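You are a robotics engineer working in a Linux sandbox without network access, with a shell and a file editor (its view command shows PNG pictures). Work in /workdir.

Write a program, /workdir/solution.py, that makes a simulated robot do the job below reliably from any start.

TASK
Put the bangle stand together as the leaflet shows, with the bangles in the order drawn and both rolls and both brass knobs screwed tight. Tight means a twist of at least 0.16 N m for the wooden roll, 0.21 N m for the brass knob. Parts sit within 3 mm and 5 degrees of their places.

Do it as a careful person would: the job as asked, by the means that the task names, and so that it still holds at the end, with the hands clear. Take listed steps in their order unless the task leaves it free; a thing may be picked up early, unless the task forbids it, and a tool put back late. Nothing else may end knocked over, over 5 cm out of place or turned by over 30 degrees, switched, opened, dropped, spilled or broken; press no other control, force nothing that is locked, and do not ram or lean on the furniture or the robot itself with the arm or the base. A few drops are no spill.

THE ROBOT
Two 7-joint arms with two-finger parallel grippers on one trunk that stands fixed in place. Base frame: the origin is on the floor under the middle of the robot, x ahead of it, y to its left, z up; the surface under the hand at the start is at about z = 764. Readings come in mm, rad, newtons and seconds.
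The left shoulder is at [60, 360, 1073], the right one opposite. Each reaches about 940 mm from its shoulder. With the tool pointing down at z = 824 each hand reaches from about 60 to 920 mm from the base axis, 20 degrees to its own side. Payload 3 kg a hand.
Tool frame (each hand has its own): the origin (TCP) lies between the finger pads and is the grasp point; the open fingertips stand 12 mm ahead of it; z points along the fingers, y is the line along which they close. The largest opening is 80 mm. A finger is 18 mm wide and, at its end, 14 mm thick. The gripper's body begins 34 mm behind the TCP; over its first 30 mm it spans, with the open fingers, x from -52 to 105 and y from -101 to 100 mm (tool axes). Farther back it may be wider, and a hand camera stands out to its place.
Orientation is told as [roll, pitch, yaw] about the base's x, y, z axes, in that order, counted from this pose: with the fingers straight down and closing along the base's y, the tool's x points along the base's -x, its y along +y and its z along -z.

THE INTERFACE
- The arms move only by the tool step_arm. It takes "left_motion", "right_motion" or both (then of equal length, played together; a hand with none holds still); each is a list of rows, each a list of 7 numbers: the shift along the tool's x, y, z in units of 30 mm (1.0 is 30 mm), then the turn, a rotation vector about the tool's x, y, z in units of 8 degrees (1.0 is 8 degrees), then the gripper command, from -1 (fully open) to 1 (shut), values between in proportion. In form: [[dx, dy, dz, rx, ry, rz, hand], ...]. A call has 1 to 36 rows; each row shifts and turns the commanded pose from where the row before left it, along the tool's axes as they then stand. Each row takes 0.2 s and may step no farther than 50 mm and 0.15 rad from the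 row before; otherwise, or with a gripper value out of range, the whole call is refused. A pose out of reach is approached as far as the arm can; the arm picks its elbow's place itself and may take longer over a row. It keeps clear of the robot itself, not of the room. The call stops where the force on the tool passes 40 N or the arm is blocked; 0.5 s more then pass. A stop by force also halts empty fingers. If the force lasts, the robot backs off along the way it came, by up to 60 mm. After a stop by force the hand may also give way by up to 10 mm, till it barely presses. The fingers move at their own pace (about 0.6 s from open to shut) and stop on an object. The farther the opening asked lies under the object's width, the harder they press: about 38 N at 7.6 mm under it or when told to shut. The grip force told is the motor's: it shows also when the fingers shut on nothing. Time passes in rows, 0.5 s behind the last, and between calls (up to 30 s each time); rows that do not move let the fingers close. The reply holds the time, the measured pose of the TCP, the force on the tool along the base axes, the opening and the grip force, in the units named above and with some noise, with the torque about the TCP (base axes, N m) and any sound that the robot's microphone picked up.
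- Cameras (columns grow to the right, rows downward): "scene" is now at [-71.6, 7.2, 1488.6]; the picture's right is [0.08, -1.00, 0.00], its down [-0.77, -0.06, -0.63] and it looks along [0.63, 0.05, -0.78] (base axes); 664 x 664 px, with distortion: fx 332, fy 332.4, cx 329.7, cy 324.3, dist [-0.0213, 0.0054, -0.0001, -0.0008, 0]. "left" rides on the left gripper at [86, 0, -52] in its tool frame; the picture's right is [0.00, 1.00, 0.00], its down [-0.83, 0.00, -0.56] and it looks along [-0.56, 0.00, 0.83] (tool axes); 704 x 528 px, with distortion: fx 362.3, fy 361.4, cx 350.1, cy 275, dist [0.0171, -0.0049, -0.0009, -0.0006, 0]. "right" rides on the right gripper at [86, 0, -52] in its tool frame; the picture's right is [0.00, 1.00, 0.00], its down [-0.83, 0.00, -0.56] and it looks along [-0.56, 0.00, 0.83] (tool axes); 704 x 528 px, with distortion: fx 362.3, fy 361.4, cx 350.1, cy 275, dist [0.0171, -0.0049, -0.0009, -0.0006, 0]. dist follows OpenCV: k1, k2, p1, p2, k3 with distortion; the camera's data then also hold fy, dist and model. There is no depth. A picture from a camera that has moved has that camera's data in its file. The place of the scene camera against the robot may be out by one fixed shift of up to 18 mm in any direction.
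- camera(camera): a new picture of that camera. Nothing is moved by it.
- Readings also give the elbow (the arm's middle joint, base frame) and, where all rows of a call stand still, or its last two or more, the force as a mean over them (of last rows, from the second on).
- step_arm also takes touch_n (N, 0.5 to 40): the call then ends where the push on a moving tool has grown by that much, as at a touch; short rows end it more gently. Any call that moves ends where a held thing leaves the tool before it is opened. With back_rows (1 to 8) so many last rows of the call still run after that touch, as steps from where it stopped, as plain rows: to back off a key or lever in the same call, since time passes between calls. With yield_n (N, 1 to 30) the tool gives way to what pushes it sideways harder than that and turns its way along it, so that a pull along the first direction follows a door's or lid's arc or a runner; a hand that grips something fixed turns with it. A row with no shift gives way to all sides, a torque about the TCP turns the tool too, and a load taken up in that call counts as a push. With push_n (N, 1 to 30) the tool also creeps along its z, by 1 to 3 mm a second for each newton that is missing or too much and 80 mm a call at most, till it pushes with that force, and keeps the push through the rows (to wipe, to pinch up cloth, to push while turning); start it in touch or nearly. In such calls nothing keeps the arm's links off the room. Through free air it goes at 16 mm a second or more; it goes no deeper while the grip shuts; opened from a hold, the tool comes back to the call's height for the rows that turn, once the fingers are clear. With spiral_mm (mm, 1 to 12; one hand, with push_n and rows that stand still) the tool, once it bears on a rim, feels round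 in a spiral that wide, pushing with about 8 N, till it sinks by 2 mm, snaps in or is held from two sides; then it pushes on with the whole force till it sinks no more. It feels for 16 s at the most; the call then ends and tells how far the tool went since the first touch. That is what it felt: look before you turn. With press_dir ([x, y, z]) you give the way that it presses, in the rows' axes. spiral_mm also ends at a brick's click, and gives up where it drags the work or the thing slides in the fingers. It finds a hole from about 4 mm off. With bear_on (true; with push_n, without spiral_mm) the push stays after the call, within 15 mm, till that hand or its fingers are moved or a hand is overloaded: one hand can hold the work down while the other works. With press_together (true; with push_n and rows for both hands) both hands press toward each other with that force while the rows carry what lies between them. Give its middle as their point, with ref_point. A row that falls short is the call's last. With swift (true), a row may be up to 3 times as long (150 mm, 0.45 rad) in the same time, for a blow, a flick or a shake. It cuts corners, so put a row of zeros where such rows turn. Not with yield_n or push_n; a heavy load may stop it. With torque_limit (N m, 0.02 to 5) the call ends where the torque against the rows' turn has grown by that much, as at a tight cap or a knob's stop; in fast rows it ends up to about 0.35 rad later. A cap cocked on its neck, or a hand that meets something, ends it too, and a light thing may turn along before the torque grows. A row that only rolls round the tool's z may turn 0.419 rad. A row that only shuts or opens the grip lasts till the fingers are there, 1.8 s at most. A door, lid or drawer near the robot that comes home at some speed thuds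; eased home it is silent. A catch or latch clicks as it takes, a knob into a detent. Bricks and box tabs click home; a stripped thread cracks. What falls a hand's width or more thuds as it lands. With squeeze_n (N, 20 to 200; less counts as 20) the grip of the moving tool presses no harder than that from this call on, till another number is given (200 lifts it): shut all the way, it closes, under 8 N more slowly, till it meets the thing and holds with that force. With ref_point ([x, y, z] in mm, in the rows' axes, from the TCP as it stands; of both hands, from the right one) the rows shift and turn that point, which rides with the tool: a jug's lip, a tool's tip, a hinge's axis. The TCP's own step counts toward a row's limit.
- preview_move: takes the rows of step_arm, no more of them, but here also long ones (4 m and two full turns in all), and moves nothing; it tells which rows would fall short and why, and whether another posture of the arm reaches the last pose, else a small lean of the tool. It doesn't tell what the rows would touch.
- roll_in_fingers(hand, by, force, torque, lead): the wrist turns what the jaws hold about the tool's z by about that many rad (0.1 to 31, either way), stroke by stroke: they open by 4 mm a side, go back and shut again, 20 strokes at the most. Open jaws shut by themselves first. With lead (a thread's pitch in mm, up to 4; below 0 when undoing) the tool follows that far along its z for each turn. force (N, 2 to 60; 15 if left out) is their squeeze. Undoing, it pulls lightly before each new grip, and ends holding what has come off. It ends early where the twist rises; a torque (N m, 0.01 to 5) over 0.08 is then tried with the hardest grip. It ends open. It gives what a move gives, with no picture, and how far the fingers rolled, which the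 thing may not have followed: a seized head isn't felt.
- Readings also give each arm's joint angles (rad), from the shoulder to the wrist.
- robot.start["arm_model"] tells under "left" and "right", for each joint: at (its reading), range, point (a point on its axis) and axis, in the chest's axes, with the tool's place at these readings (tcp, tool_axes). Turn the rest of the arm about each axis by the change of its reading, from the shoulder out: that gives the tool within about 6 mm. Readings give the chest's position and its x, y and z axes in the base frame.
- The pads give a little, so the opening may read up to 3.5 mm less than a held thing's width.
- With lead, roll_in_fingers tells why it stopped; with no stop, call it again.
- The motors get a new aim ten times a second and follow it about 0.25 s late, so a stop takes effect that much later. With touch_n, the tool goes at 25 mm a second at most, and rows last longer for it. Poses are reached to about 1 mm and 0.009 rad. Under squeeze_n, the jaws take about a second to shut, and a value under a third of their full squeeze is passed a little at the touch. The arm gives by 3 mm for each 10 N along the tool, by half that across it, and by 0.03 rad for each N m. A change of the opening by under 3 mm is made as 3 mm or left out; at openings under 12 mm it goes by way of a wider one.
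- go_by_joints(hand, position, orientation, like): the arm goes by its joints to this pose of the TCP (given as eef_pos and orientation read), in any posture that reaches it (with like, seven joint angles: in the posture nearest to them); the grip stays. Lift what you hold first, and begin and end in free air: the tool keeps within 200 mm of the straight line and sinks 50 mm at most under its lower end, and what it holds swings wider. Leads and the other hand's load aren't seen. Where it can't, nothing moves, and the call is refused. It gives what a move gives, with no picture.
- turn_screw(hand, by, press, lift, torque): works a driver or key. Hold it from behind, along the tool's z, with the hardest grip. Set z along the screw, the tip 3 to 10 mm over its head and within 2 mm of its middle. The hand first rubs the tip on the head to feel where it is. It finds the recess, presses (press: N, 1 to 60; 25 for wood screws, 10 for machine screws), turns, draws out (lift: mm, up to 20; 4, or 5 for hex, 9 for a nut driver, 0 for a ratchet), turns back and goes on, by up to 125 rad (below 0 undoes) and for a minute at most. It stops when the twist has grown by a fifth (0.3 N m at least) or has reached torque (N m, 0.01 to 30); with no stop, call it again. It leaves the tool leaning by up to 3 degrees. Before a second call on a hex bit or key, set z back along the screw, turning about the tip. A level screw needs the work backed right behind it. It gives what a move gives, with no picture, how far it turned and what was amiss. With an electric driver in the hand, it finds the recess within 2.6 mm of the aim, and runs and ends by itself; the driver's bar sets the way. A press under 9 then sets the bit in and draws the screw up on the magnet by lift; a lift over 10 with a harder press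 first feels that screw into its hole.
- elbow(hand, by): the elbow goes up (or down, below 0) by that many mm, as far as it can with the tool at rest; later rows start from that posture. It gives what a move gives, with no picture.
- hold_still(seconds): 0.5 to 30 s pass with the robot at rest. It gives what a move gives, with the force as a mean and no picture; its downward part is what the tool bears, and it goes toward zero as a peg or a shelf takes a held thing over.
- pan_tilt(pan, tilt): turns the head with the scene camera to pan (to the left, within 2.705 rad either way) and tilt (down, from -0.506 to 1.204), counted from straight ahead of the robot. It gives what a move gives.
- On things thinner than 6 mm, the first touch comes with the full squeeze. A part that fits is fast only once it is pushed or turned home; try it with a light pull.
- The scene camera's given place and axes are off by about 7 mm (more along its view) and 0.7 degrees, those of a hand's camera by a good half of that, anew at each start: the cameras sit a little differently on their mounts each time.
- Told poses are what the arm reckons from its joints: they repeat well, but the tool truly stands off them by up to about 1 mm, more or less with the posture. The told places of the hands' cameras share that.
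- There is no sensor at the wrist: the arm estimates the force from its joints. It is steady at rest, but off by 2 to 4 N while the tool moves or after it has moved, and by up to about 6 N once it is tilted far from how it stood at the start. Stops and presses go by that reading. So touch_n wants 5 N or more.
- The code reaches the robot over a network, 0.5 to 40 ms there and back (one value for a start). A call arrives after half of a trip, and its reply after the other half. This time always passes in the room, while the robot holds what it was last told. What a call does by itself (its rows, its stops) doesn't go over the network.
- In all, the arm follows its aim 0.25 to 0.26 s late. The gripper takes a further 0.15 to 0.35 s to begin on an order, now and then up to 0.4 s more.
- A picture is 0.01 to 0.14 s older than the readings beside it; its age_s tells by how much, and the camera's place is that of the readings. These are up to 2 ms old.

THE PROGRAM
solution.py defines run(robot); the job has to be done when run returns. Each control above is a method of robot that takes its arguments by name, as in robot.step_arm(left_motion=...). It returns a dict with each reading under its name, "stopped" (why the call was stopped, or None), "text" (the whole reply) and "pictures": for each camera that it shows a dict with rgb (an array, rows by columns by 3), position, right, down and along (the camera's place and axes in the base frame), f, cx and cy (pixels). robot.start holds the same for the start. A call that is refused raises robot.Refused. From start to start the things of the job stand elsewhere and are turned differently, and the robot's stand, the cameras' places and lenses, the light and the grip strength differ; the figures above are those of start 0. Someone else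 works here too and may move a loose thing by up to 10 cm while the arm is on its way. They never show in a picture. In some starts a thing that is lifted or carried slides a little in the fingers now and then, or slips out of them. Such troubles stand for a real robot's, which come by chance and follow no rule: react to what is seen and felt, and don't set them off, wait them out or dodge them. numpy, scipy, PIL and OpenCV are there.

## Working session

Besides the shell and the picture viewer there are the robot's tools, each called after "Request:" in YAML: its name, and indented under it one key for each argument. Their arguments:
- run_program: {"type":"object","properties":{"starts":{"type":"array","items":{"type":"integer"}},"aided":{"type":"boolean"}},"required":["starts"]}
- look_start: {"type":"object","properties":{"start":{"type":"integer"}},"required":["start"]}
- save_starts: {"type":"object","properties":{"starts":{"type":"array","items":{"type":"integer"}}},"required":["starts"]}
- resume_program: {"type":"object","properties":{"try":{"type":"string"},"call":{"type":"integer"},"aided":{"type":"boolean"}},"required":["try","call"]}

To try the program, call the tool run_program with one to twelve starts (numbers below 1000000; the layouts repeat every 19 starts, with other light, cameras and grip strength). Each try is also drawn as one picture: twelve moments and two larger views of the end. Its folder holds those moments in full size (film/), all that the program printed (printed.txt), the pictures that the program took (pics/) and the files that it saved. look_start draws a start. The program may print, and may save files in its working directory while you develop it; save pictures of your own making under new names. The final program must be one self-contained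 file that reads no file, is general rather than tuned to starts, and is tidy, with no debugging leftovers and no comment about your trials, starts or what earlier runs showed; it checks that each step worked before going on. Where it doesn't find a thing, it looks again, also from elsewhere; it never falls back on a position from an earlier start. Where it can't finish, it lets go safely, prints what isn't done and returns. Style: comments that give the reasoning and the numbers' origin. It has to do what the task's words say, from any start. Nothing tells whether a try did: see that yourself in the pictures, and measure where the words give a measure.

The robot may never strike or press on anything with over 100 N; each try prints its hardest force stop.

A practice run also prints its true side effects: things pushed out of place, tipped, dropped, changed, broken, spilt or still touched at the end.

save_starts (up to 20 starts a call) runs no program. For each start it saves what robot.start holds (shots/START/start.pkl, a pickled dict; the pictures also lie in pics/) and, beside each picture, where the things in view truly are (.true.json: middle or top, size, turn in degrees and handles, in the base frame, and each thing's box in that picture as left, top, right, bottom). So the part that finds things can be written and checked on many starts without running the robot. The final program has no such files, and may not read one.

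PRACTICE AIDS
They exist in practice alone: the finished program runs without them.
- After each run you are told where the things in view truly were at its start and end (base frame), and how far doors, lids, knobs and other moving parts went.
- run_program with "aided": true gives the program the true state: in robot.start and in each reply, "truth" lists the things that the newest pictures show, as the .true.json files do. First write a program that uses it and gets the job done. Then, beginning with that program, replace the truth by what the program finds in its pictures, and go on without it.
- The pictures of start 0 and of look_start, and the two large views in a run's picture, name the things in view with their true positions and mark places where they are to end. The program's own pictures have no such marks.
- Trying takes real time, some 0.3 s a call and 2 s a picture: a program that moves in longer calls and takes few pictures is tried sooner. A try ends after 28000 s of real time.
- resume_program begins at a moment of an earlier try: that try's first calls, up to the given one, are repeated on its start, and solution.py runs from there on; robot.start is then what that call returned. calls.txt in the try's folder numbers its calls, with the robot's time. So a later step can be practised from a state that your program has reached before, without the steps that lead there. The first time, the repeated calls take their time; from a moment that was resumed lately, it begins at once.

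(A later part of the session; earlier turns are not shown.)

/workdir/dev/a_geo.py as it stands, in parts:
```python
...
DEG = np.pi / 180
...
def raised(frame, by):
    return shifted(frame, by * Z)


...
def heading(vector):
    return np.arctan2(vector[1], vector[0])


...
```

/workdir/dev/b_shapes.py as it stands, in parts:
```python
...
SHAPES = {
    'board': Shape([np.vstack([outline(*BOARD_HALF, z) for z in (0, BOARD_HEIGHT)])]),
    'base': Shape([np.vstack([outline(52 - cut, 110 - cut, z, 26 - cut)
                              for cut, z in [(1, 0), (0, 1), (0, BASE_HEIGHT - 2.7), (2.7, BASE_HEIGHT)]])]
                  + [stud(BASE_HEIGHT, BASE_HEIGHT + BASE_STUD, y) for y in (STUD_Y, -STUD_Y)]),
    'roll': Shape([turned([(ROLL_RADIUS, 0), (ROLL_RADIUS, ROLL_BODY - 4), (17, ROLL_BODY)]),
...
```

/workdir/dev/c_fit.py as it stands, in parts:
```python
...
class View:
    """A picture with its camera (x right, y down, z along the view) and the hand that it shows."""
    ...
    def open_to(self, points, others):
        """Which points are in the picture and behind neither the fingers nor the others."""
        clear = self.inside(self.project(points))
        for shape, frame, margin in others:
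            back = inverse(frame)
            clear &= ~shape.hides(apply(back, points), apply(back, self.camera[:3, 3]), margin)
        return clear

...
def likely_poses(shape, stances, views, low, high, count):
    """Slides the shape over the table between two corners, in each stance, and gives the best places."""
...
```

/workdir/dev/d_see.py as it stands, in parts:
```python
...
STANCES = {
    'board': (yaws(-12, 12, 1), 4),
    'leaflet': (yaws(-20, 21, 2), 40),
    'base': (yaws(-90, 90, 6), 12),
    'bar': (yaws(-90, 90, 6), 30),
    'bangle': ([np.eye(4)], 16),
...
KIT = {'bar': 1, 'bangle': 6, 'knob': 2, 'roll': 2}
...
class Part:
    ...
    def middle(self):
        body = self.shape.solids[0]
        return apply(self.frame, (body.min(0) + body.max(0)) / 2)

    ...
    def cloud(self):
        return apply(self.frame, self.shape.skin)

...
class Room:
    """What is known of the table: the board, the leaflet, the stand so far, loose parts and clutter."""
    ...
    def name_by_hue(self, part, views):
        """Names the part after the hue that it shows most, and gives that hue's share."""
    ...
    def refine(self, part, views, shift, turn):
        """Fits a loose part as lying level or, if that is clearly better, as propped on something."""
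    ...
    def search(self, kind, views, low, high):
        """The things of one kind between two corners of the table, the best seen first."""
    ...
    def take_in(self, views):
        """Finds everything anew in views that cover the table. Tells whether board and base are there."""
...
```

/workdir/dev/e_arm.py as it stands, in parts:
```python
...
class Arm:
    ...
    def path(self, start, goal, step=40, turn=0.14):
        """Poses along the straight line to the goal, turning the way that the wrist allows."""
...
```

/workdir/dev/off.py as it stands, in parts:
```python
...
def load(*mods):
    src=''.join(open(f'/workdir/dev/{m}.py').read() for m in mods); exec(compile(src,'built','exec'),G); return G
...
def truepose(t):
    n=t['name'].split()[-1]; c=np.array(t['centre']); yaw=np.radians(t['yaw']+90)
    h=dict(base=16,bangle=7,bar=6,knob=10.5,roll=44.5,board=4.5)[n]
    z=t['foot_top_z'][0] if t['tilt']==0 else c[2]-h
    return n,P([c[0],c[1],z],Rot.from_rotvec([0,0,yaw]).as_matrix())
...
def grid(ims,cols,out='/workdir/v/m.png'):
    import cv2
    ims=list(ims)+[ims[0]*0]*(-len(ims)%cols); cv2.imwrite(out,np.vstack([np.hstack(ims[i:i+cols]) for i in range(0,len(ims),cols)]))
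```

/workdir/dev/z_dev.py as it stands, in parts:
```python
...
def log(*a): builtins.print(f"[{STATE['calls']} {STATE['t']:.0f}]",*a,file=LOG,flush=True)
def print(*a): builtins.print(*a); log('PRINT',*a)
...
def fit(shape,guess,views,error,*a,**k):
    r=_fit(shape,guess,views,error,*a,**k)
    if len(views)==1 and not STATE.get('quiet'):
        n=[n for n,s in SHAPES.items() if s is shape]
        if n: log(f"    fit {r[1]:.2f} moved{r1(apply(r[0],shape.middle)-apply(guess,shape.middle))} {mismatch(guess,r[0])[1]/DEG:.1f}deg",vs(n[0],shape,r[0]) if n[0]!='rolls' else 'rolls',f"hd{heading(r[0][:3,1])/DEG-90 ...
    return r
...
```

```bash
cd /workdir/runs; ../dev/lg 010_start97 180 293 'fit 0.[0-3]|look|\. r 1 |fit.*roll@' 
```

```text
[180 270] . r 9 touch_n: 8 [511.8,-253.4,820.1] F [1.2,2.4,0.9] Tz 0.22 g 41.3 29.4 STOP9 touch
[182 273] . r 2 [511.3,-253.0,899.3] F [1.7,4.0,0.1] Tz 0.26 g 53.3 0.1 
[182 273] SETDOWN r[511.3,-253.0,899.3] sw[-52.0,30.0] roll-0.89 roll@[511.0,-254.7,817.5] lean0.0 err[-0.0,-0.7,0.5] yaw89.0
[183 273] direct roll [511.0,-255.0,806.0] r[511.0,-254.7,833.0] sw[0.0,-0.0] roll0.03
[184 275] . r 10 [510.1,-254.3,913.1] F [0.8,1.3,-0.2] Tz 0.07 g 53.3 0.1 
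[186 276] fit 0.53 moved[0.7,0.0,-0.4] 0.2deg bangle@[610.9,-210.6,779.6] lean0.0 err[0.9,-0.6,-0.4] yaw-90.0 
[186 276] fit 0.58 moved[1.3,1.3,-4.9] 0.7deg bangle@[612.2,-209.4,777.8] lean0.5 err[2.2,0.6,-2.2] yaw-90.0 
[186 276] fit 0.60 moved[2.2,1.5,-2.6] 0.8deg bangle@[612.4,-209.1,777.4] lean0.6 err[2.4,0.9,-2.6] yaw-90.0 
[186 276] fit 0.40 moved[-1.0,2.6,0.2] 0.1deg bangle@[443.4,-171.8,771.2] lean0.1 err[-1.6,3.2,-5.8] tilt12 yaw-88.0 
[186 276] fit 0.71 moved[1.9,-2.9,2.1] 11.8deg bangle@[445.3,-174.7,776.3] lean11.8 err[0.3,0.3,-0.7] tilt12 yaw-88.0 
[186 276] fit 0.71 moved[1.0,-0.8,1.6] 0.2deg bangle@[445.3,-175.2,776.9] lean12.2 err[0.3,-0.2,-0.1] tilt12 yaw-88.0 
[187 276] direct roll [511.0,-254.0,806.0] r[510.9,-254.3,833.0] sw[0.0,-0.0] roll0.04
[189 282] . r 21 touch_n: 8 [510.3,-253.8,833.2] F [-0.5,1.1,-0.7] Tz 0.08 g 53.3 0.2 
[191 285] . r 2 [510.6,-253.5,868.4] F [0.2,2.4,-1.5] Tz 0.03 g 41.1 29.5 
[192 289] . r 18 [598.6,-86.6,883.0] F [-0.3,1.8,-1.1] Tz 0.12 g 41.1 29.8 
[194 290] held True tcp [-0.0,-0.0,60.5] tilt0.3
[194 290] fit 0.65 moved[0.2,-0.9,-0.3] 0.2deg base@[600.6,-30.4,788.7] lean0.0 err[-0.4,-0.4,-0.3] yaw-91.0 hd-0.9
[197 294] . r 5 touch_n: 8 [599.9,-88.6,858.2] F [0.6,1.6,1.0] Tz 0.13 g 41.1 29.5 STOP5 touch
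[197 294] CAMEDOWN 5.0 xy [0.2,-0.2] roll@[599.9,-88.6,842.2] lean0.1 err[0.9,0.4,-0.8] yaw-132.0
[198 295] . r 4 push_n: 10 [600.0,-88.6,858.2] F [-2.2,0.3,9.0] Tz 0.11 g 41.1 30.1 
[199 302] . r 32 push_n: 10 [600.0,-88.3,857.2] F [-2.6,0.4,8.9] Tz 0.17 g 40.8 29.5 
[203 308] . r 11 [599.8,-87.9,868.1] F [0.3,1.3,-0.5] Tz -0.02 g 52.8 0.1 
[205 309] fit 0.61 moved[0.3,-0.3,-0.6] 0.0deg base@[600.9,-30.7,788.4] lean0.0 err[-0.1,-0.7,-0.6] yaw-91.0 hd-0.9
[205 309] ONSTAND roll [0.7,0.2,4.5] lean0.2 screwed4.33
[211 318] . r 11 push_n: 15,torque_limit: 0.3 [600.7,-87.8,856.1] F [-5.0,1.4,14.3] Tz 0.02 g 40.8 30.3 
[215 325] . r 11 [600.7,-87.9,867.7] F [-0.2,0.6,-1.2] Tz 0.02 g 52.8 0.1 
[217 325] fit 0.61 moved[0.5,0.0,-0.7] 0.1deg base@[601.4,-30.7,788.3] lean0.0 err[0.4,-0.7,-0.7] yaw-91.0 hd-0.8
[217 325] ONSTAND roll [0.8,0.3,3.7] lean0.1 screwed8.73
[220 333] . r 11 push_n: 15,torque_limit: 0.3 [601.9,-88.0,854.9] F [-4.9,-1.4,14.9] Tz 0.08 g 41.1 29.9 
[224 338] . r 11 [602.0,-87.4,866.2] F [0.6,2.2,-0.8] Tz 0.12 g 53.0 0.0 
[226 339] fit 0.59 moved[0.4,0.2,-0.7] 0.1deg base@[601.8,-30.5,788.3] lean0.0 err[-0.2,-0.5,-0.7] yaw-91.0 hd-0.8
[226 339] ONSTAND roll [0.8,0.2,2.8] lean0.1 screwed13.12
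[231 348] . r 11 push_n: 15,torque_limit: 0.3 [601.9,-88.0,854.6] F [-5.2,0.1,14.1] Tz 0.11 g 41.1 29.4 
[235 353] . r 11 [602.6,-87.8,866.2] F [-0.2,2.6,-0.5] Tz -0.11 g 53.3 0.0 
[237 354] fit 0.59 moved[0.6,-0.0,-0.6] 0.1deg base@[602.5,-30.5,788.4] lean0.0 err[0.5,-0.5,-0.6] yaw-91.0 hd-0.7
[237 354] ONSTAND roll [0.8,0.5,2.1] lean0.1 screwed17.52
[243 364] . r 11 push_n: 15,torque_limit: 0.3 [603.2,-87.6,854.4] F [-5.8,0.5,13.8] Tz 0.03 g 41.1 29.3 
[247 369] . r 11 [603.2,-87.5,865.2] F [0.3,0.4,-0.5] Tz -0.01 g 53.3 0.0 
[249 370] fit 0.62 moved[0.8,0.4,-0.6] 0.3deg base@[603.2,-30.1,788.4] lean0.0 err[0.2,-0.1,-0.6] yaw-90.0 hd-0.4
[249 370] ONSTAND roll [0.7,0.3,1.1] lean0.1 screwed21.92
[252 376] . r 5 push_n: 15,torque_limit: 0.3 [603.7,-87.4,853.4] F [-6.9,-1.0,14.2] Tz 0.1 g 41.1 29.7 
[257 380] fit 0.55 moved[1.2,1.1,-0.6] 0.0deg base@[604.5,-29.0,788.4] lean0.0 err[0.5,0.0,-0.6] yaw-90.0 hd-0.4
[257 380] ONSTAND roll [0.0,-0.7,0.8] lean0.3 screwed23.93
[260 387] . r 17 push_n: 15,torque_limit: 0.3 [604.2,-87.7,853.4] F [-4.9,-1.4,15.7] Tz 0.28 g 40.8 29.7 
[261 389] . r 7 push_n: 18 [604.3,-87.5,853.4] F [-3.7,-2.4,18.0] Tz 0.3 g 40.8 29.9 
[263 392] . r 4 [604.1,-87.6,853.5] F [0.1,1.6,-0.3] Tz 0.1 g 52.8 0.0 
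[267 394] fit 0.57 moved[0.0,-0.4,-0.1] 0.1deg base@[604.5,-29.4,788.9] lean0.0 err[0.5,0.6,-0.1] yaw-90.0 hd-0.3
[267 394] fit 0.42 moved[-2.3,0.1,0.0] 7.1deg base@[610.3,-29.5,789.0] lean0.0 err[6.3,0.5,0.0] yaw-90.0 hd-1.3
[267 394] ONSTAND roll [-1.0,-0.6,0.3] lean0.1 screwed24.99
[271 400] . r 17 push_n: 15,torque_limit: 0.3 [605.5,-87.5,854.5] F [0.3,1.6,0.8] Tz -0.05 g 40.8 30.2 STOP5 the torque grew by the amount asked; the commanded pose is no
[272 402] . r 7 push_n: 18 [607.0,-86.1,854.3] F [-2.7,-1.0,17.9] Tz 0.51 g 40.8 30.0 
[274 405] . r 4 [606.9,-86.2,854.4] F [-0.7,0.6,-0.9] Tz 0.03 g 52.8 0.1 
[278 407] fit 0.48 moved[9.6,-3.4,-0.4] 5.9deg base@[614.1,-32.8,788.6] lean0.0 err[0.1,-4.8,-0.4] yaw-96.0 hd-6.2
[278 407] fit 0.59 moved[2.0,2.1,-0.6] 2.0deg base@[614.6,-28.0,788.4] lean0.0 err[0.6,-0.0,-0.6] yaw-96.0 hd-6.3
[278 407] ONSTAND roll [-1.6,-0.6,0.4] lean0.4 screwed25.29
[278 407] PRINT The right roll took a twist of 0.48 N m.
[278 407] DONE base@[614.6,-28.0,788.4] lean0.0 err[0.6,-0.0,-0.6] yaw-96.0 | roll@[608.3,-85.7,836.9] lean0.0 err[1.3,0.3,-1.1] tilt0 yaw-137.0
[278 407] STEP red bangle left real 1233
[279 407] direct red bangle [611.0,-211.0,780.0] r[610.9,-210.6,787.6] sw[0.0,0.0] roll-0.53
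[281 409] . r 2 [606.4,-86.7,910.1] F [-0.1,1.3,-1.4] Tz 0.02 g 71.0 0.0 
[282 411] . r 4 [611.4,-210.6,912.2] F [-1.1,1.0,-0.3] Tz 0.06 g 71.0 0.0 
[285 412] fit 0.61 moved[0.0,0.4,-0.6] 0.9deg bangle@[610.9,-210.2,779.4] lean0.1 err[-0.1,-0.2,-0.6] yaw-90.0 
[285 412] fit 0.64 moved[0.5,0.3,-3.9] 1.6deg bangle@[611.4,-209.9,778.5] lean1.5 err[0.4,0.1,-1.5] yaw-90.0 
[285 412] fit 0.64 moved[0.5,0.7,-1.2] 1.6deg bangle@[611.4,-209.9,778.4] lean1.5 err[0.4,0.1,-1.6] yaw-90.0 
[285 412] fit 0.58 moved[1.3,-0.1,-0.3] 0.0deg knob@[706.3,-280.7,783.3] lean0.0 err[0.3,-0.7,0.3] yaw-90.0 
[285 412] fit 0.70 moved[2.0,-0.3,-5.1] 2.6deg knob@[708.3,-281.0,781.2] lean2.6 err[2.3,-1.0,-1.8] yaw-90.0 
[285 412] fit 0.70 moved[3.3,-0.4,-2.3] 2.7deg knob@[708.3,-281.0,781.2] lean2.7 err[2.3,-1.0,-1.8] yaw-90.0 
[286 412] direct red bangle [611.0,-210.0,779.0] r[610.9,-210.3,787.6] sw[0.0,-0.0] roll-0.29
[287 414] . r 2 [610.9,-210.4,868.0] F [-0.3,1.6,-1.5] Tz 0.0 g 71.0 0.1 
[288 418] . r 21 touch_n: 8 [611.1,-210.7,788.2] F [0.0,2.1,0.4] Tz 0.15 g 71.0 0.1 
[290 420] . r 3 [611.0,-210.8,788.2] F [-0.3,2.0,0.0] Tz 0.15 g 58.2 1.0 
[292 422] . r 2 [611.2,-210.5,868.0] F [1.3,0.7,-1.4] Tz -0.05 g 71.2 0.0 
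[292 422] PRINT Trying again,as the fingers did not get the red bangle.
[293 426] . r 10 [330.7,-479.6,1081.8] F [-0.4,1.7,-0.8] Tz 0.04 g 71.2 0.0 
```

```bash
cd /workdir/runs; ../dev/lg 010_start96 20 40 'fit 0.[0-3]|look|\. [lr] 1 ' | head -24; echo; grep -n PRINT 010_start95/log.txt 010_start98/log.txt | cut -c1-120 | head -20
```

```text
[20 28] . r 11 [329.4,-480.8,1078.8] F [2.6,0.4,0.4] Tz -0.13 g 80.0 0.1 
[20 28] SURVEY True real 100 leaflet 0.58 [837.0,107.0,897.0] L0 | base 0.00 [544.0,20.0,783.0] L0 | bar 0.80 [679.0,-2.0,778.0] L0 | green bangle 0.77 [515.0,-302.0,780.
[20 28] STEP roll left real 100
[20 28] direct roll [679.0,165.0,794.0] None
[22 28] move roll [679.0,165.0,794.0] upright l[669.3,153.1,793.9] sw[35.0,-29.0] roll-0.27
[24 63] . l 22 [668.4,152.7,874.1] F [-1.2,-0.3,0.0] Tz -0.24 g 53.0 0.1 
[26 64] fit 0.71 moved[0.5,0.8,-0.4] 0.4deg roll@[672.0,156.6,793.6] lean90.0 err[0.0,0.6,-0.4] tilt90 yaw-130.0 
[26 64] fit 0.71 moved[-0.0,-0.0,-3.2] 0.2deg roll@[672.0,156.5,793.4] lean89.8 err[0.0,0.5,-0.6] tilt90 yaw-130.0 
[26 64] fit 0.71 moved[0.5,0.8,-0.5] 0.6deg roll@[672.0,156.5,793.4] lean89.8 err[0.0,0.5,-0.6] tilt90 yaw-130.0 
[26 64] fit 0.73 moved[0.4,0.6,-0.3] 0.0deg knob@[655.2,270.3,783.4] lean0.0 err[0.2,0.3,0.4] yaw-90.0 
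[26 64] fit 0.77 moved[-0.2,0.7,-4.3] 0.9deg knob@[655.0,271.0,782.1] lean0.9 err[0.0,1.0,-0.9] yaw-90.0 
[26 64] fit 0.80 moved[-0.0,2.0,0.5] 5.2deg knob@[654.8,271.7,780.7] lean1.3 err[-0.2,1.7,-2.3] yaw-90.0 
[26 64] direct roll [679.0,165.0,794.0] None
[28 64] move roll [679.0,165.0,794.0] upright l[669.8,153.9,793.6] sw[34.0,-29.0] roll-0.28
[30 71] . l 21 touch_n: 8 [668.5,153.8,793.2] F [0.1,-0.1,1.2] Tz -0.09 g 53.0 0.1 
[32 74] . l 2 [668.4,153.8,828.3] F [0.8,-1.7,-1.8] Tz -0.05 g 42.1 27.1 
[34 74] fit 0.74 moved[0.9,1.0,0.7] 0.8deg roll@[671.7,157.4,828.9] lean89.2 err[-0.3,0.4,-0.1] tilt90 yaw113.0 
[34 74] held True tcp [0.8,-0.1,49.3] tilt44.2
[34 74] PRINT Trying again,as there is no place to set the roll down.
[36 77] fit 0.74 moved[0.0,0.0,-0.0] 0.1deg roll@[671.7,157.4,828.8] lean89.2 err[-0.3,0.4,-0.2] tilt90 yaw112.0 
[36 77] held True tcp [0.8,-0.1,49.3] tilt44.2
[36 77] PRINT Trying again,as there is no place to set the roll down.
[38 81] fit 0.74 moved[0.0,-0.0,-0.0] 0.1deg roll@[671.7,157.4,828.8] lean89.1 err[-0.3,0.4,-0.2] tilt90 yaw110.0 
[38 81] held True tcp [0.8,-0.1,49.3] tilt44.2

010_start95/log.txt:242:[173 260] PRINT The left roll took a twist of 0.52 N m.
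010_start95/log.txt:261:[186 276] PRINT Trying again, as the roll slipped out of the fingers.
010_start95/log.txt:282:[205 303] PRINT Trying again, as the base is not in sight.
010_start95/log.txt:301:[222 328] PRINT Trying again, as the base is not in sight.
010_start95/log.txt:319:[238 349] PRINT Trying again, as the base is not in sight.
010_start95/log.txt:338:[255 371] PRINT Trying again, as the base is not in sight.
010_start95/log.txt:356:[271 394] PRINT Trying again, as the base is not in sight.
010_start95/log.txt:374:[287 416] PRINT Trying again, as the base is not in sight.
010_start95/log.txt:375:[287 416] PRINT Not done: right roll, left red bangle, right blue bangle, left yellow bangle, ri
010_start98/log.txt:45:[33 78] PRINT Trying again, as the stand is not where it was.
010_start98/log.txt:82:[64 114] PRINT Trying again, as the base is not in sight.
010_start98/log.txt:101:[81 139] PRINT Trying again, as the base is not in sight.
010_start98/log.txt:119:[97 159] PRINT Trying again, as the base is not in sight.
010_start98/log.txt:137:[113 180] PRINT Trying again, as the base is not in sight.
010_start98/log.txt:158:[132 207] PRINT Trying again, as the base is not in sight.
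010_start98/log.txt:198:[162 273] PRINT Trying again, as the fingers did not get the roll.
010_start98/log.txt:202:[165 279] PRINT Not done: left roll, right roll, left red bangle, right blue bangle, left yellow
```

```bash
cd /workdir/runs; ../dev/lg 010_start95 173 186 'look|fit'; echo; ../dev/lg 010_start98 20 66 'look|\. [lr] 1 |fit 0...* (knob|bangle)@'; echo;  ../dev/lg 010_start98 150 162 'look|fit'
```

```text
[173 260] ONSTAND roll [-0.2,2.8,-0.6] lean0.1 screwed25.20
[173 260] PRINT The left roll took a twist of 0.52 N m.
[173 260] DONE base@[597.3,64.6,788.8] lean0.0 err[0.3,-2.4,-0.2] yaw-92.0 | roll@[599.5,122.5,837.4] lean0.0 err[-0.5,-2.5,-0.6] tilt0 yaw-96.0
[173 260] STEP roll right real 755
[173 260] direct roll [492.0,-106.0,794.0] None
[175 260] move roll [492.0,-106.0,794.0] upright l[492.1,-91.2,794.0] sw[-30.0,-0.0] roll-0.41
[176 263] . l 1 [600.2,126.7,887.0] F [1.2,1.5,1.8] Tz -0.11 g 52.8 0.0 
[177 265] . l 8 [491.7,-91.4,888.3] F [0.9,0.0,1.1] Tz -0.05 g 52.8 0.1 
[178 266] . l 1 [491.6,-91.4,874.7] F [3.5,2.2,2.5] Tz -0.21 g 52.8 0.1 
[179 266] . l 1 [492.1,-91.0,874.2] F [3.7,2.0,2.6] Tz -0.22 g 52.8 0.0 
[180 266] direct roll [491.0,-107.0,793.0] None
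[182 266] move roll [491.0,-107.0,793.0] upright l[490.7,-91.8,793.2] sw[-30.0,-0.0] roll-0.40
[183 268] . l 1 [490.3,-91.9,873.3] F [2.2,1.9,1.1] Tz -0.09 g 52.8 0.1 
[184 273] . l 21 touch_n: 8 [490.3,-91.6,793.7] F [2.2,1.5,1.7] Tz -0.06 g 52.8 0.1 
[185 275] . l 1 [490.4,-91.6,793.7] F [2.2,1.6,1.5] Tz -0.08 g 41.2 36.9 
[186 276] . l 2 [489.8,-91.5,828.2] F [-0.3,1.4,0.5] Tz -0.03 g 25.4 0.0 STOP2 the held thing left the tool; the commanded pose is now the measured one 
[186 276] PRINT Trying again,as the roll slipped out of the fingers.

[20 31] . r 11 [329.4,-480.3,1078.5] F [1.2,-0.6,-0.1] Tz 0.07 g 80.0 0.0 
[20 31] SURVEY True real 110 leaflet 0.60 [864.0,129.0,897.0] L1 | base 0.00 [647.0,528.0,774.0] L0 | bar 0.76 [692.0,-11.0,777.0] L0 | purple bangle 0.71 [564.0,296.0,78
[20 31] STEP roll left real 110
[21 31] direct roll [653.0,-146.0,806.0] l[653.4,-145.7,832.5] sw[-0.0,0.0] roll1.23
[23 62] . l 17 [652.9,-145.4,912.7] F [-0.4,-1.9,0.7] Tz 0.07 g 52.9 0.1 
[25 64] fit 0.67 moved[0.4,0.6,0.4] 0.7deg roll@[653.7,-145.2,817.9] lean0.2 err[-1.3,-0.2,0.9] yaw-90.0 
[25 64] fit 0.68 moved[-0.2,0.1,-2.6] 0.2deg roll@[653.4,-145.1,818.2] lean0.3 err[-1.6,-0.1,1.2] yaw-90.0 
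[25 64] fit 0.67 moved[0.2,0.6,1.1] 0.8deg roll@[653.5,-145.1,818.1] lean0.3 err[-1.5,-0.1,1.1] yaw-90.0 
[26 64] direct roll [654.0,-145.0,806.0] l[653.6,-145.2,833.4] sw[0.0,-0.0] roll1.22
[28 70] . l 21 touch_n: 8 [652.7,-145.4,833.3] F [0.8,-1.0,1.4] Tz 0.03 g 52.9 0.1 
[30 72] . l 2 [652.1,-145.1,867.8] F [-0.2,-1.7,-0.5] Tz -0.06 g 40.7 37.1 
[31 78] . l 23 [589.3,527.2,875.1] F [0.5,-2.3,-0.2] Tz 0.09 g 40.7 36.5 
[33 78] fit 0.69 moved[-0.2,1.6,0.0] 0.3deg roll@[589.0,529.0,859.2] lean0.5 err[-0.0,-1.0,0.2] yaw25.0 
[33 78] held True tcp [-1.4,0.5,60.0] tilt0.3
[33 78] fit 0.35 moved[-1.7,1.8,-0.3] 0.1deg base@[645.3,529.4,788.7] lean0.0 err[100.3,509.4,-0.3] yaw-90.0 hd90.0
[33 78] PRINT Trying again,as the stand is not where it was.
[35 79] fit 0.70 moved[-0.0,0.0,-0.0] 0.0deg roll@[589.0,528.9,859.3] lean0.4 err[-0.0,-1.1,0.3] yaw25.0 
[35 79] held True tcp [-1.4,0.5,60.0] tilt0.3
[37 83] . l 13 [683.0,348.5,862.8] F [1.2,-1.7,-0.8] Tz 0.09 g 40.7 36.9 
[39 84] fit 0.70 moved[-0.1,-0.0,-0.0] 0.2deg roll@[683.5,348.4,847.4] lean0.4 err[-0.5,-0.6,0.4] yaw-75.0 
[39 84] held True tcp [-1.4,0.5,60.0] tilt0.2
[41 88] . l 9 touch_n: 8 [682.8,348.4,833.1] F [0.4,-0.3,0.9] Tz 0.0 g 40.7 37.2 STOP9 touch
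[43 90] . l 2 [681.3,348.5,912.2] F [0.4,-0.9,-0.7] Tz 0.05 g 52.7 0.1 
[43 90] SETDOWN l[681.3,348.5,912.2] sw[-0.0,0.0] roll0.80 roll@[684.1,348.3,817.5] lean0.0 err[-0.9,-0.7,0.5] yaw-75.0
[44 92] . l 10 [328.5,479.7,1078.3] F [-0.6,-2.3,1.1] Tz -0.02 g 52.7 0.0 
[47 97] . l 6 [464.4,285.4,1079.3] F [-1.1,-1.2,-0.7] Tz -0.07 g 79.8 0.1 
[50 100] . l 4 [614.9,240.5,1078.0] F [0.7,-2.4,-1.4] Tz 0.03 g 79.8 0.0 
[54 104] . l 9 [329.3,479.2,1078.7] F [0.1,-2.1,-0.5] Tz 0.03 g 79.8 0.0 
[56 107] . r 6 [463.8,-248.0,1080.8] F [0.8,-1.8,-2.6] Tz -0.11 g 80.0 0.0 
[60 110] . r 4 [613.7,-200.4,1078.1] F [0.5,-0.6,-2.4] Tz 0.02 g 80.0 0.0 
[64 114] . r 9 [329.1,-479.7,1078.8] F [-0.7,-1.0,-0.9] Tz 0.23 g 80.0 0.1 
[64 114] SURVEY False real 272 leaflet 0.60 [864.0,129.0,897.0] L1 | base 0.00 [647.0,528.0,774.0] L0 | bar 0.76 [692.0,-11.0,777.0] L0 | purple bangle 0.71 [564.0,296.0,
[64 114] PRINT Trying again,as the base is not in sight.
[66 119] . l 9 [552.9,163.8,1080.5] F [-0.9,-1.0,0.4] Tz 0.03 g 79.8 0.1 

[151 232] move roll [713.0,242.0,786.0] lying l[714.6,239.7,788.7] sw[7.0,-13.0] roll0.12
[152 256] . l 1 [329.8,479.0,1080.5] F [0.8,-2.2,1.1] Tz -0.07 g 52.7 0.1 
[153 260] . l 11 [714.6,239.5,999.4] F [1.3,-0.9,1.4] Tz 0.13 g 52.7 0.1 
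[154 261] . l 3 [714.2,240.2,867.2] F [0.6,-1.6,1.0] Tz 0.12 g 52.7 0.0 
[155 262] . l 1 [714.0,240.3,867.5] F [0.3,-2.1,1.6] Tz 0.16 g 52.7 0.1 
[156 262] direct roll [710.0,240.0,794.0] None
[158 262] move roll [710.0,240.0,794.0] upright l[717.9,227.0,793.8] sw[46.0,12.0] roll0.93
[159 267] . l 8 [717.4,227.1,872.4] F [0.4,-1.4,0.4] Tz 0.13 g 52.7 0.1 
[160 272] . l 21 touch_n: 8 [716.7,227.3,798.9] F [1.0,-0.2,2.0] Tz 0.16 g 52.7 0.0 STOP21 touch
[161 272] . l 1 [716.8,227.2,799.0] F [1.2,-0.5,1.4] Tz 0.16 g 52.7 0.1 
[162 273] . l 2 [717.3,227.7,873.4] F [-0.3,-1.9,0.5] Tz 0.12 g 52.7 0.2 
[162 273] PRINT Trying again,as the fingers did not get the roll.
```

```bash
cd /workdir/runs; ../dev/lg 010_start98 150 157 '\. [lr] ' | cut -c1-700;  grep SURVEY 010_start98/log.txt | sed -n '1p;$p' | tr '|' '\n' | grep -E "roll|base"; ../dev/lg 010_start95 20 60 '\. [lr] |look|fit|held'; cat > ../dev/rv.py <<'EOF'
from off import *
import cv2
g=load('a_geo','b_shapes','c_fit','d_see'); globals().update({k:v for k,v in g.items() if not k.startswith('__')})
def vload(d,n):
    e=pickle.load(open(f'/workdir/runs/{d}/v{n:03}.pkl','rb')); v=View(e['hand'],e['pic'],e['camera'],e['tool'],e['gap']); v.truth=e['truth']; v.e=e; return v
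def roomof(v):
    e=v.e; r=Room(); r.board_hue=dict(e['hue']); r.clutter=e['clutter']
    for k in('board','leaflet','base'):
        if e[k] is not None: setattr(r,k,Part(k,e[k]))
    for l in('built','loose'):
        for k,n,f in e[l]:
            p=Part(k,f); p.name=n; getattr(r,l).append(p)
    return r
EOF
grep -E "look" 010_start98/log.txt | awk '{printf "%s:%s ", $1,$4}'; echo;  grep -E "look" 010_start97/log.txt | tail -12| awk '{printf "%s:%s ", $1,$4}'
```

```text
[151 232] move roll [713.0,242.0,786.0] lying l[714.6,239.7,788.7] sw[7.0,-13.0] roll0.12
[156 262] look 33 l[714.0,240.3,867.5] sw[8.0,-13.0] roll0.13
[156 262] fit 0.35 moved[0.0,-4.2,0.8] 2.7deg roll@[718.9,228.1,785.8] lean90.2 err[1.9,-2.9,-8.2] tilt90 yaw-150.0 
[156 262] fit 0.75 moved[-2.7,1.9,5.0] 3.6deg roll@[716.1,230.0,793.8] lean90.5 err[-0.9,-1.0,-0.2] tilt90 yaw-150.0 
[156 262] fit 0.75 moved[-2.7,-2.3,8.2] 1.4deg roll@[716.1,230.0,793.8] lean90.5 err[-0.9,-1.0,-0.2] tilt90 yaw-150.0 
[156 262] fit 0.46 moved[-0.5,-5.2,-0.1] 0.2deg knob@[655.3,266.8,774.5] lean0.0 err[0.3,-3.2,-8.5] yaw-90.0 
[156 262] fit 0.73 moved[-1.1,2.2,4.8] 1.1deg knob@[654.2,269.0,782.4] lean1.1 err[-0.8,-1.0,-0.6] yaw-90.0 
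[156 262] fit 0.73 moved[-1.5,-3.0,7.6] 1.1deg knob@[654.2,269.0,782.4] lean1.1 err[-0.8,-1.0,-0.6] yaw-90.0 
[156 262] direct roll [710.0,240.0,794.0] None
 base 0.00 [647.0, 528.0, 774.0] L0 
 roll 0.60 [720.0, 246.0, 794.0] L90 
 roll 0.51 [653.0, -146.0, 806.0] L0
 base 0.00 [544.0, 25.0, 775.0] L0 
 roll 0.44 [686.0, 353.0, 798.0] L0 
 roll 0.42 [713.0, 242.0, 786.0] L90
[20 31] SURVEY True real 112 leaflet 0.60 [918.0,188.0,898.0] L1 | base 0.00 [593.0,69.0,783.0] L0 | bar 0.73 [713.0,70.0,779.0] L0 | green bangle 0.71 [557.0,-221.0,780.
[20 31] STEP roll left real 112
[20 31] direct roll [736.0,258.0,794.0] None
[20 31] move roll [736.0,258.0,794.0] upright None
[22 31] move roll [736.0,258.0,794.0] lying l[732.6,258.3,793.6] sw[0.0,0.0] roll0.74
[26 67] direct roll [737.0,258.0,793.0] None
[26 67] move roll [737.0,258.0,793.0] upright None
[28 67] move roll [737.0,258.0,793.0] lying l[734.2,258.8,793.1] sw[0.0,0.0] roll0.74
[44 94] SETDOWN l[491.4,-103.1,873.1] sw[0.0,-0.0] roll0.04 roll@[492.1,-94.7,794.0] lean90.0 err[2.1,0.3,-0.0] tilt90 yaw-180.0
[44 94] direct roll [759.0,-103.0,794.0] None
[46 94] move roll [759.0,-103.0,794.0] upright l[744.1,-106.4,794.0] sw[9.0,-44.0] roll-0.87
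[49 99] direct roll [760.0,-93.0,794.0] None
[51 99] move roll [760.0,-93.0,794.0] upright l[744.9,-95.6,793.8] sw[9.0,-44.0] roll-0.89
[8:1 [11:2 [16:3 [19:4 [25:5 [33:6 [35:7 [39:8 [49:9 [53:10 [59:11 [63:12 [68:13 [71:14 [76:15 [80:16 [85:17 [88:18 [93:19 [96:20 [101:21 [104:22 [109:23 [112:24 [118:25 [121:26 [126:27 [130:28 [136:29 [139:30 [145:31 [148:32 [156:33 
[356:45 [359:46 [366:47 [369:48 [374:49 [377:50 [383:51 [386:52 [391:53 [394:54 [399:55 [402:56 
```

```bash
cd /workdir/dev; cat > t15.py <<'EOF'
from rv import *
import re
def surveys(d):
    looks=[]
    for l in open(f'/workdir/runs/{d}/log.txt'):
        m=re.search(r' look (\d+)',l)
        if m: looks.append(int(m[1]))
        if ' SURVEY ' in l: yield looks[-4:]
def tb(V,n):
    for v in V:
        for t in v.truth:
            if t['name'].endswith(n): return truepose(t)[1]
if __name__=='__main__':
  for d in sys.argv[1:]:
    for ns in list(surveys(d))[:4]:
        V=[vload(d,n) for n in ns]; room=roomof(V[-1]); o=[]
        _s=Room.search
        def s(self,kind,*a):
            if kind in KIT: return []
            r=_s(self,kind,*a); o.append(kind+str([(round(float(p.score),2),*p.middle.round().astype(int).tolist()) for p in r[:3]])); return r
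        Room.search=s; ok=room.take_in(V); Room.search=_s
        p=Part('base',tb(V,'base')); sc=room.refine(p,V,4,6); h=room.name_by_hue(p,V)
        b=tb(V,'board'); print(d[-3:],ns[0],ok,' '.join(o),f'TRUE base {sc:.2f} hue {h:.2f}',p.middle.round(),'board',b is not None and round(float(fit(SHAPES['board'],b,V,(7,7,.7,.3,.3,1.5))[1]),2),flush=True)
EOF
export OMP_NUM_THREADS=1 OPENBLAS_NUM_THREADS=1; (python3 t15.py 010_start98 > /tmp/a.txt 2>&1 &  python3 t15.py 010_start97 010_start95 > /tmp/b.txt 2>&1; wait); cat /tmp/a.txt /tmp/b.txt | sed 's/, /,/g'
```

```text
t98 1 True board[(0.76,578,19,768)] leaflet[(0.6,864,129,897)] base[(0.54,647,528,774),(0.52,543,20,783)] TRUE base 0.52 hue 0.97 [543.  20. 783.] board 0.87
t98 9 False board[] TRUE base 0.66 hue 0.83 [544.  20. 782.] board 0.8
t98 13 False board[] TRUE base 0.64 hue 0.97 [543.  19. 782.] board 0.73
t98 17 False board[] TRUE base 0.61 hue 0.92 [544.  20. 781.] board 0.78
t97 1 True board[(0.63,630,-30,768)] leaflet[(0.59,918,89,898)] base[(0.49,596,-30,782)] TRUE base 0.34 hue 0.91 [594. -29. 803.] board 0.81
t97 33 False board[] TRUE base 0.52 hue 0.42 [615. -27. 803.] board 0.77
t97 37 False board[] TRUE base 0.29 hue 0.59 [615. -28. 803.] board 0.72
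t97 41 False board[] TRUE base 0.36 hue 0.50 [618. -28. 802.] board 0.79
t95 1 True board[(0.76,628,70,766)] leaflet[(0.6,918,188,898)] base[(0.51,593,69,783),(0.39,853,372,774)] TRUE base 0.39 hue 0.98 [596.  71. 803.] board 0.86
t95 22 False board[] TRUE base 0.47 hue 0.62 [596.  68. 803.] board 0.74
t95 26 False board[] TRUE base 0.35 hue 0.78 [595.  66. 803.] board 0.74
t95 30 False board[] TRUE base 0.32 hue 0.70 [598.  66. 803.] board 0.74
```

```bash
cd /workdir/dev; cat > /tmp/d4.py <<'EOF'
import sys; sys.path.insert(0,'/workdir/dev')
from t15 import *
for d,k in (('010_start98',1),('010_start98',2),('010_start97',1),('010_start95',2),('010_start97',0)):
    V=[vload(d,n) for n in list(surveys(d))[k]]; t0=time.time()
    c=likely_poses(SHAPES['board'],STANCES['board'][0],V,(380,-350),(950,350),12); t1=time.time()-t0
    o=[]
    for gss in c:
        f,s=fit(SHAPES['board'],raised(gss,764),V,(7,7,.7,.3,.3,1.5)); p=Part('board',f)
        shown = np.any([view.open_to(p.cloud[::10], []) for view in V], 0).mean()
        o.append(f"{gss[0,3]:.0f},{gss[1,3]:.0f},{heading(gss[:3,0])/DEG:.0f}:{s:.2f}/{shown:.1f}")
    print(tb(V,'board')[:2,3],f'{t1:.1f}s',' '.join(o))
grid([v.lens['rgb'][::-1,::-1,::-1] for v in [vload('010_start98',n) for n in (9,11,10,12)]],2)
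EOF
export OMP_NUM_THREADS=1 OPENBLAS_NUM_THREADS=1; python3 /tmp/d4.py
```

```text
[580.  20.] 2.0s 576,18,0:0.80/1.0 576,-58,0:0.54/1.0 576,90,0:0.66/1.0 576,170,-1:0.62/1.0 576,134,0:0.63/1.0 616,18,-1:0.39/1.0 576,-146,0:0.49/1.0 576,-122,0:0.50/1.0 576,-106,0:0.54/1.0 576,-22,-1:0.53/1.0 576,54,0:0.54/1.0 664,18,0:0.34/1.0
[580.  20.] 1.6s 580,86,0:0.72/1.0 580,22,0:0.73/1.0 580,134,0:0.68/1.0 580,46,0:0.64/1.0 576,-50,-1:0.66/1.0 920,42,0:0.46/1.0 576,-22,-1:0.65/1.0 576,-94,-1:0.62/1.0 920,22,0:0.46/1.0 580,198,0:0.57/1.0 580,-118,0:0.65/1.0 920,2,0:0.47/1.0
[631. -30.] 1.5s 628,-30,0:0.77/1.0 628,38,0:0.62/1.0 628,86,0:0.61/1.0 628,-110,0:0.55/1.0 628,118,0:0.60/1.0 628,-170,0:0.51/1.0 628,10,0:0.53/1.0 628,-58,0:0.53/1.0 628,-194,0:0.49/1.0 732,-30,0:0.29/1.0 628,-250,0:0.46/1.0 752,-30,0:0.26/1.0
[630.  70.] 2.0s 628,66,0:0.74/1.0 628,134,0:0.65/1.0 628,-2,0:0.57/1.0 628,178,0:0.60/1.0 628,102,0:0.55/1.0 628,246,0:0.50/1.0 628,-74,0:0.55/1.0 628,210,-1:0.58/1.0 628,302,0:0.49/0.9 624,-106,0:0.49/1.0 628,-50,0:0.54/1.0 628,322,0:0.49/0.9
[630. -30.] 2.5s 628,-30,0:0.63/1.0 628,-106,0:0.50/1.0 628,82,0:0.50/1.0 628,38,0:0.52/1.0 628,138,0:0.47/1.0 628,2,0:0.47/1.0 628,-146,0:0.48/1.0 628,-74,0:0.46/1.0 628,-170,0:0.45/1.0 628,-194,-1:0.45/1.0 712,-34,0:0.30/1.0 632,234,0:0.42/1.0
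```

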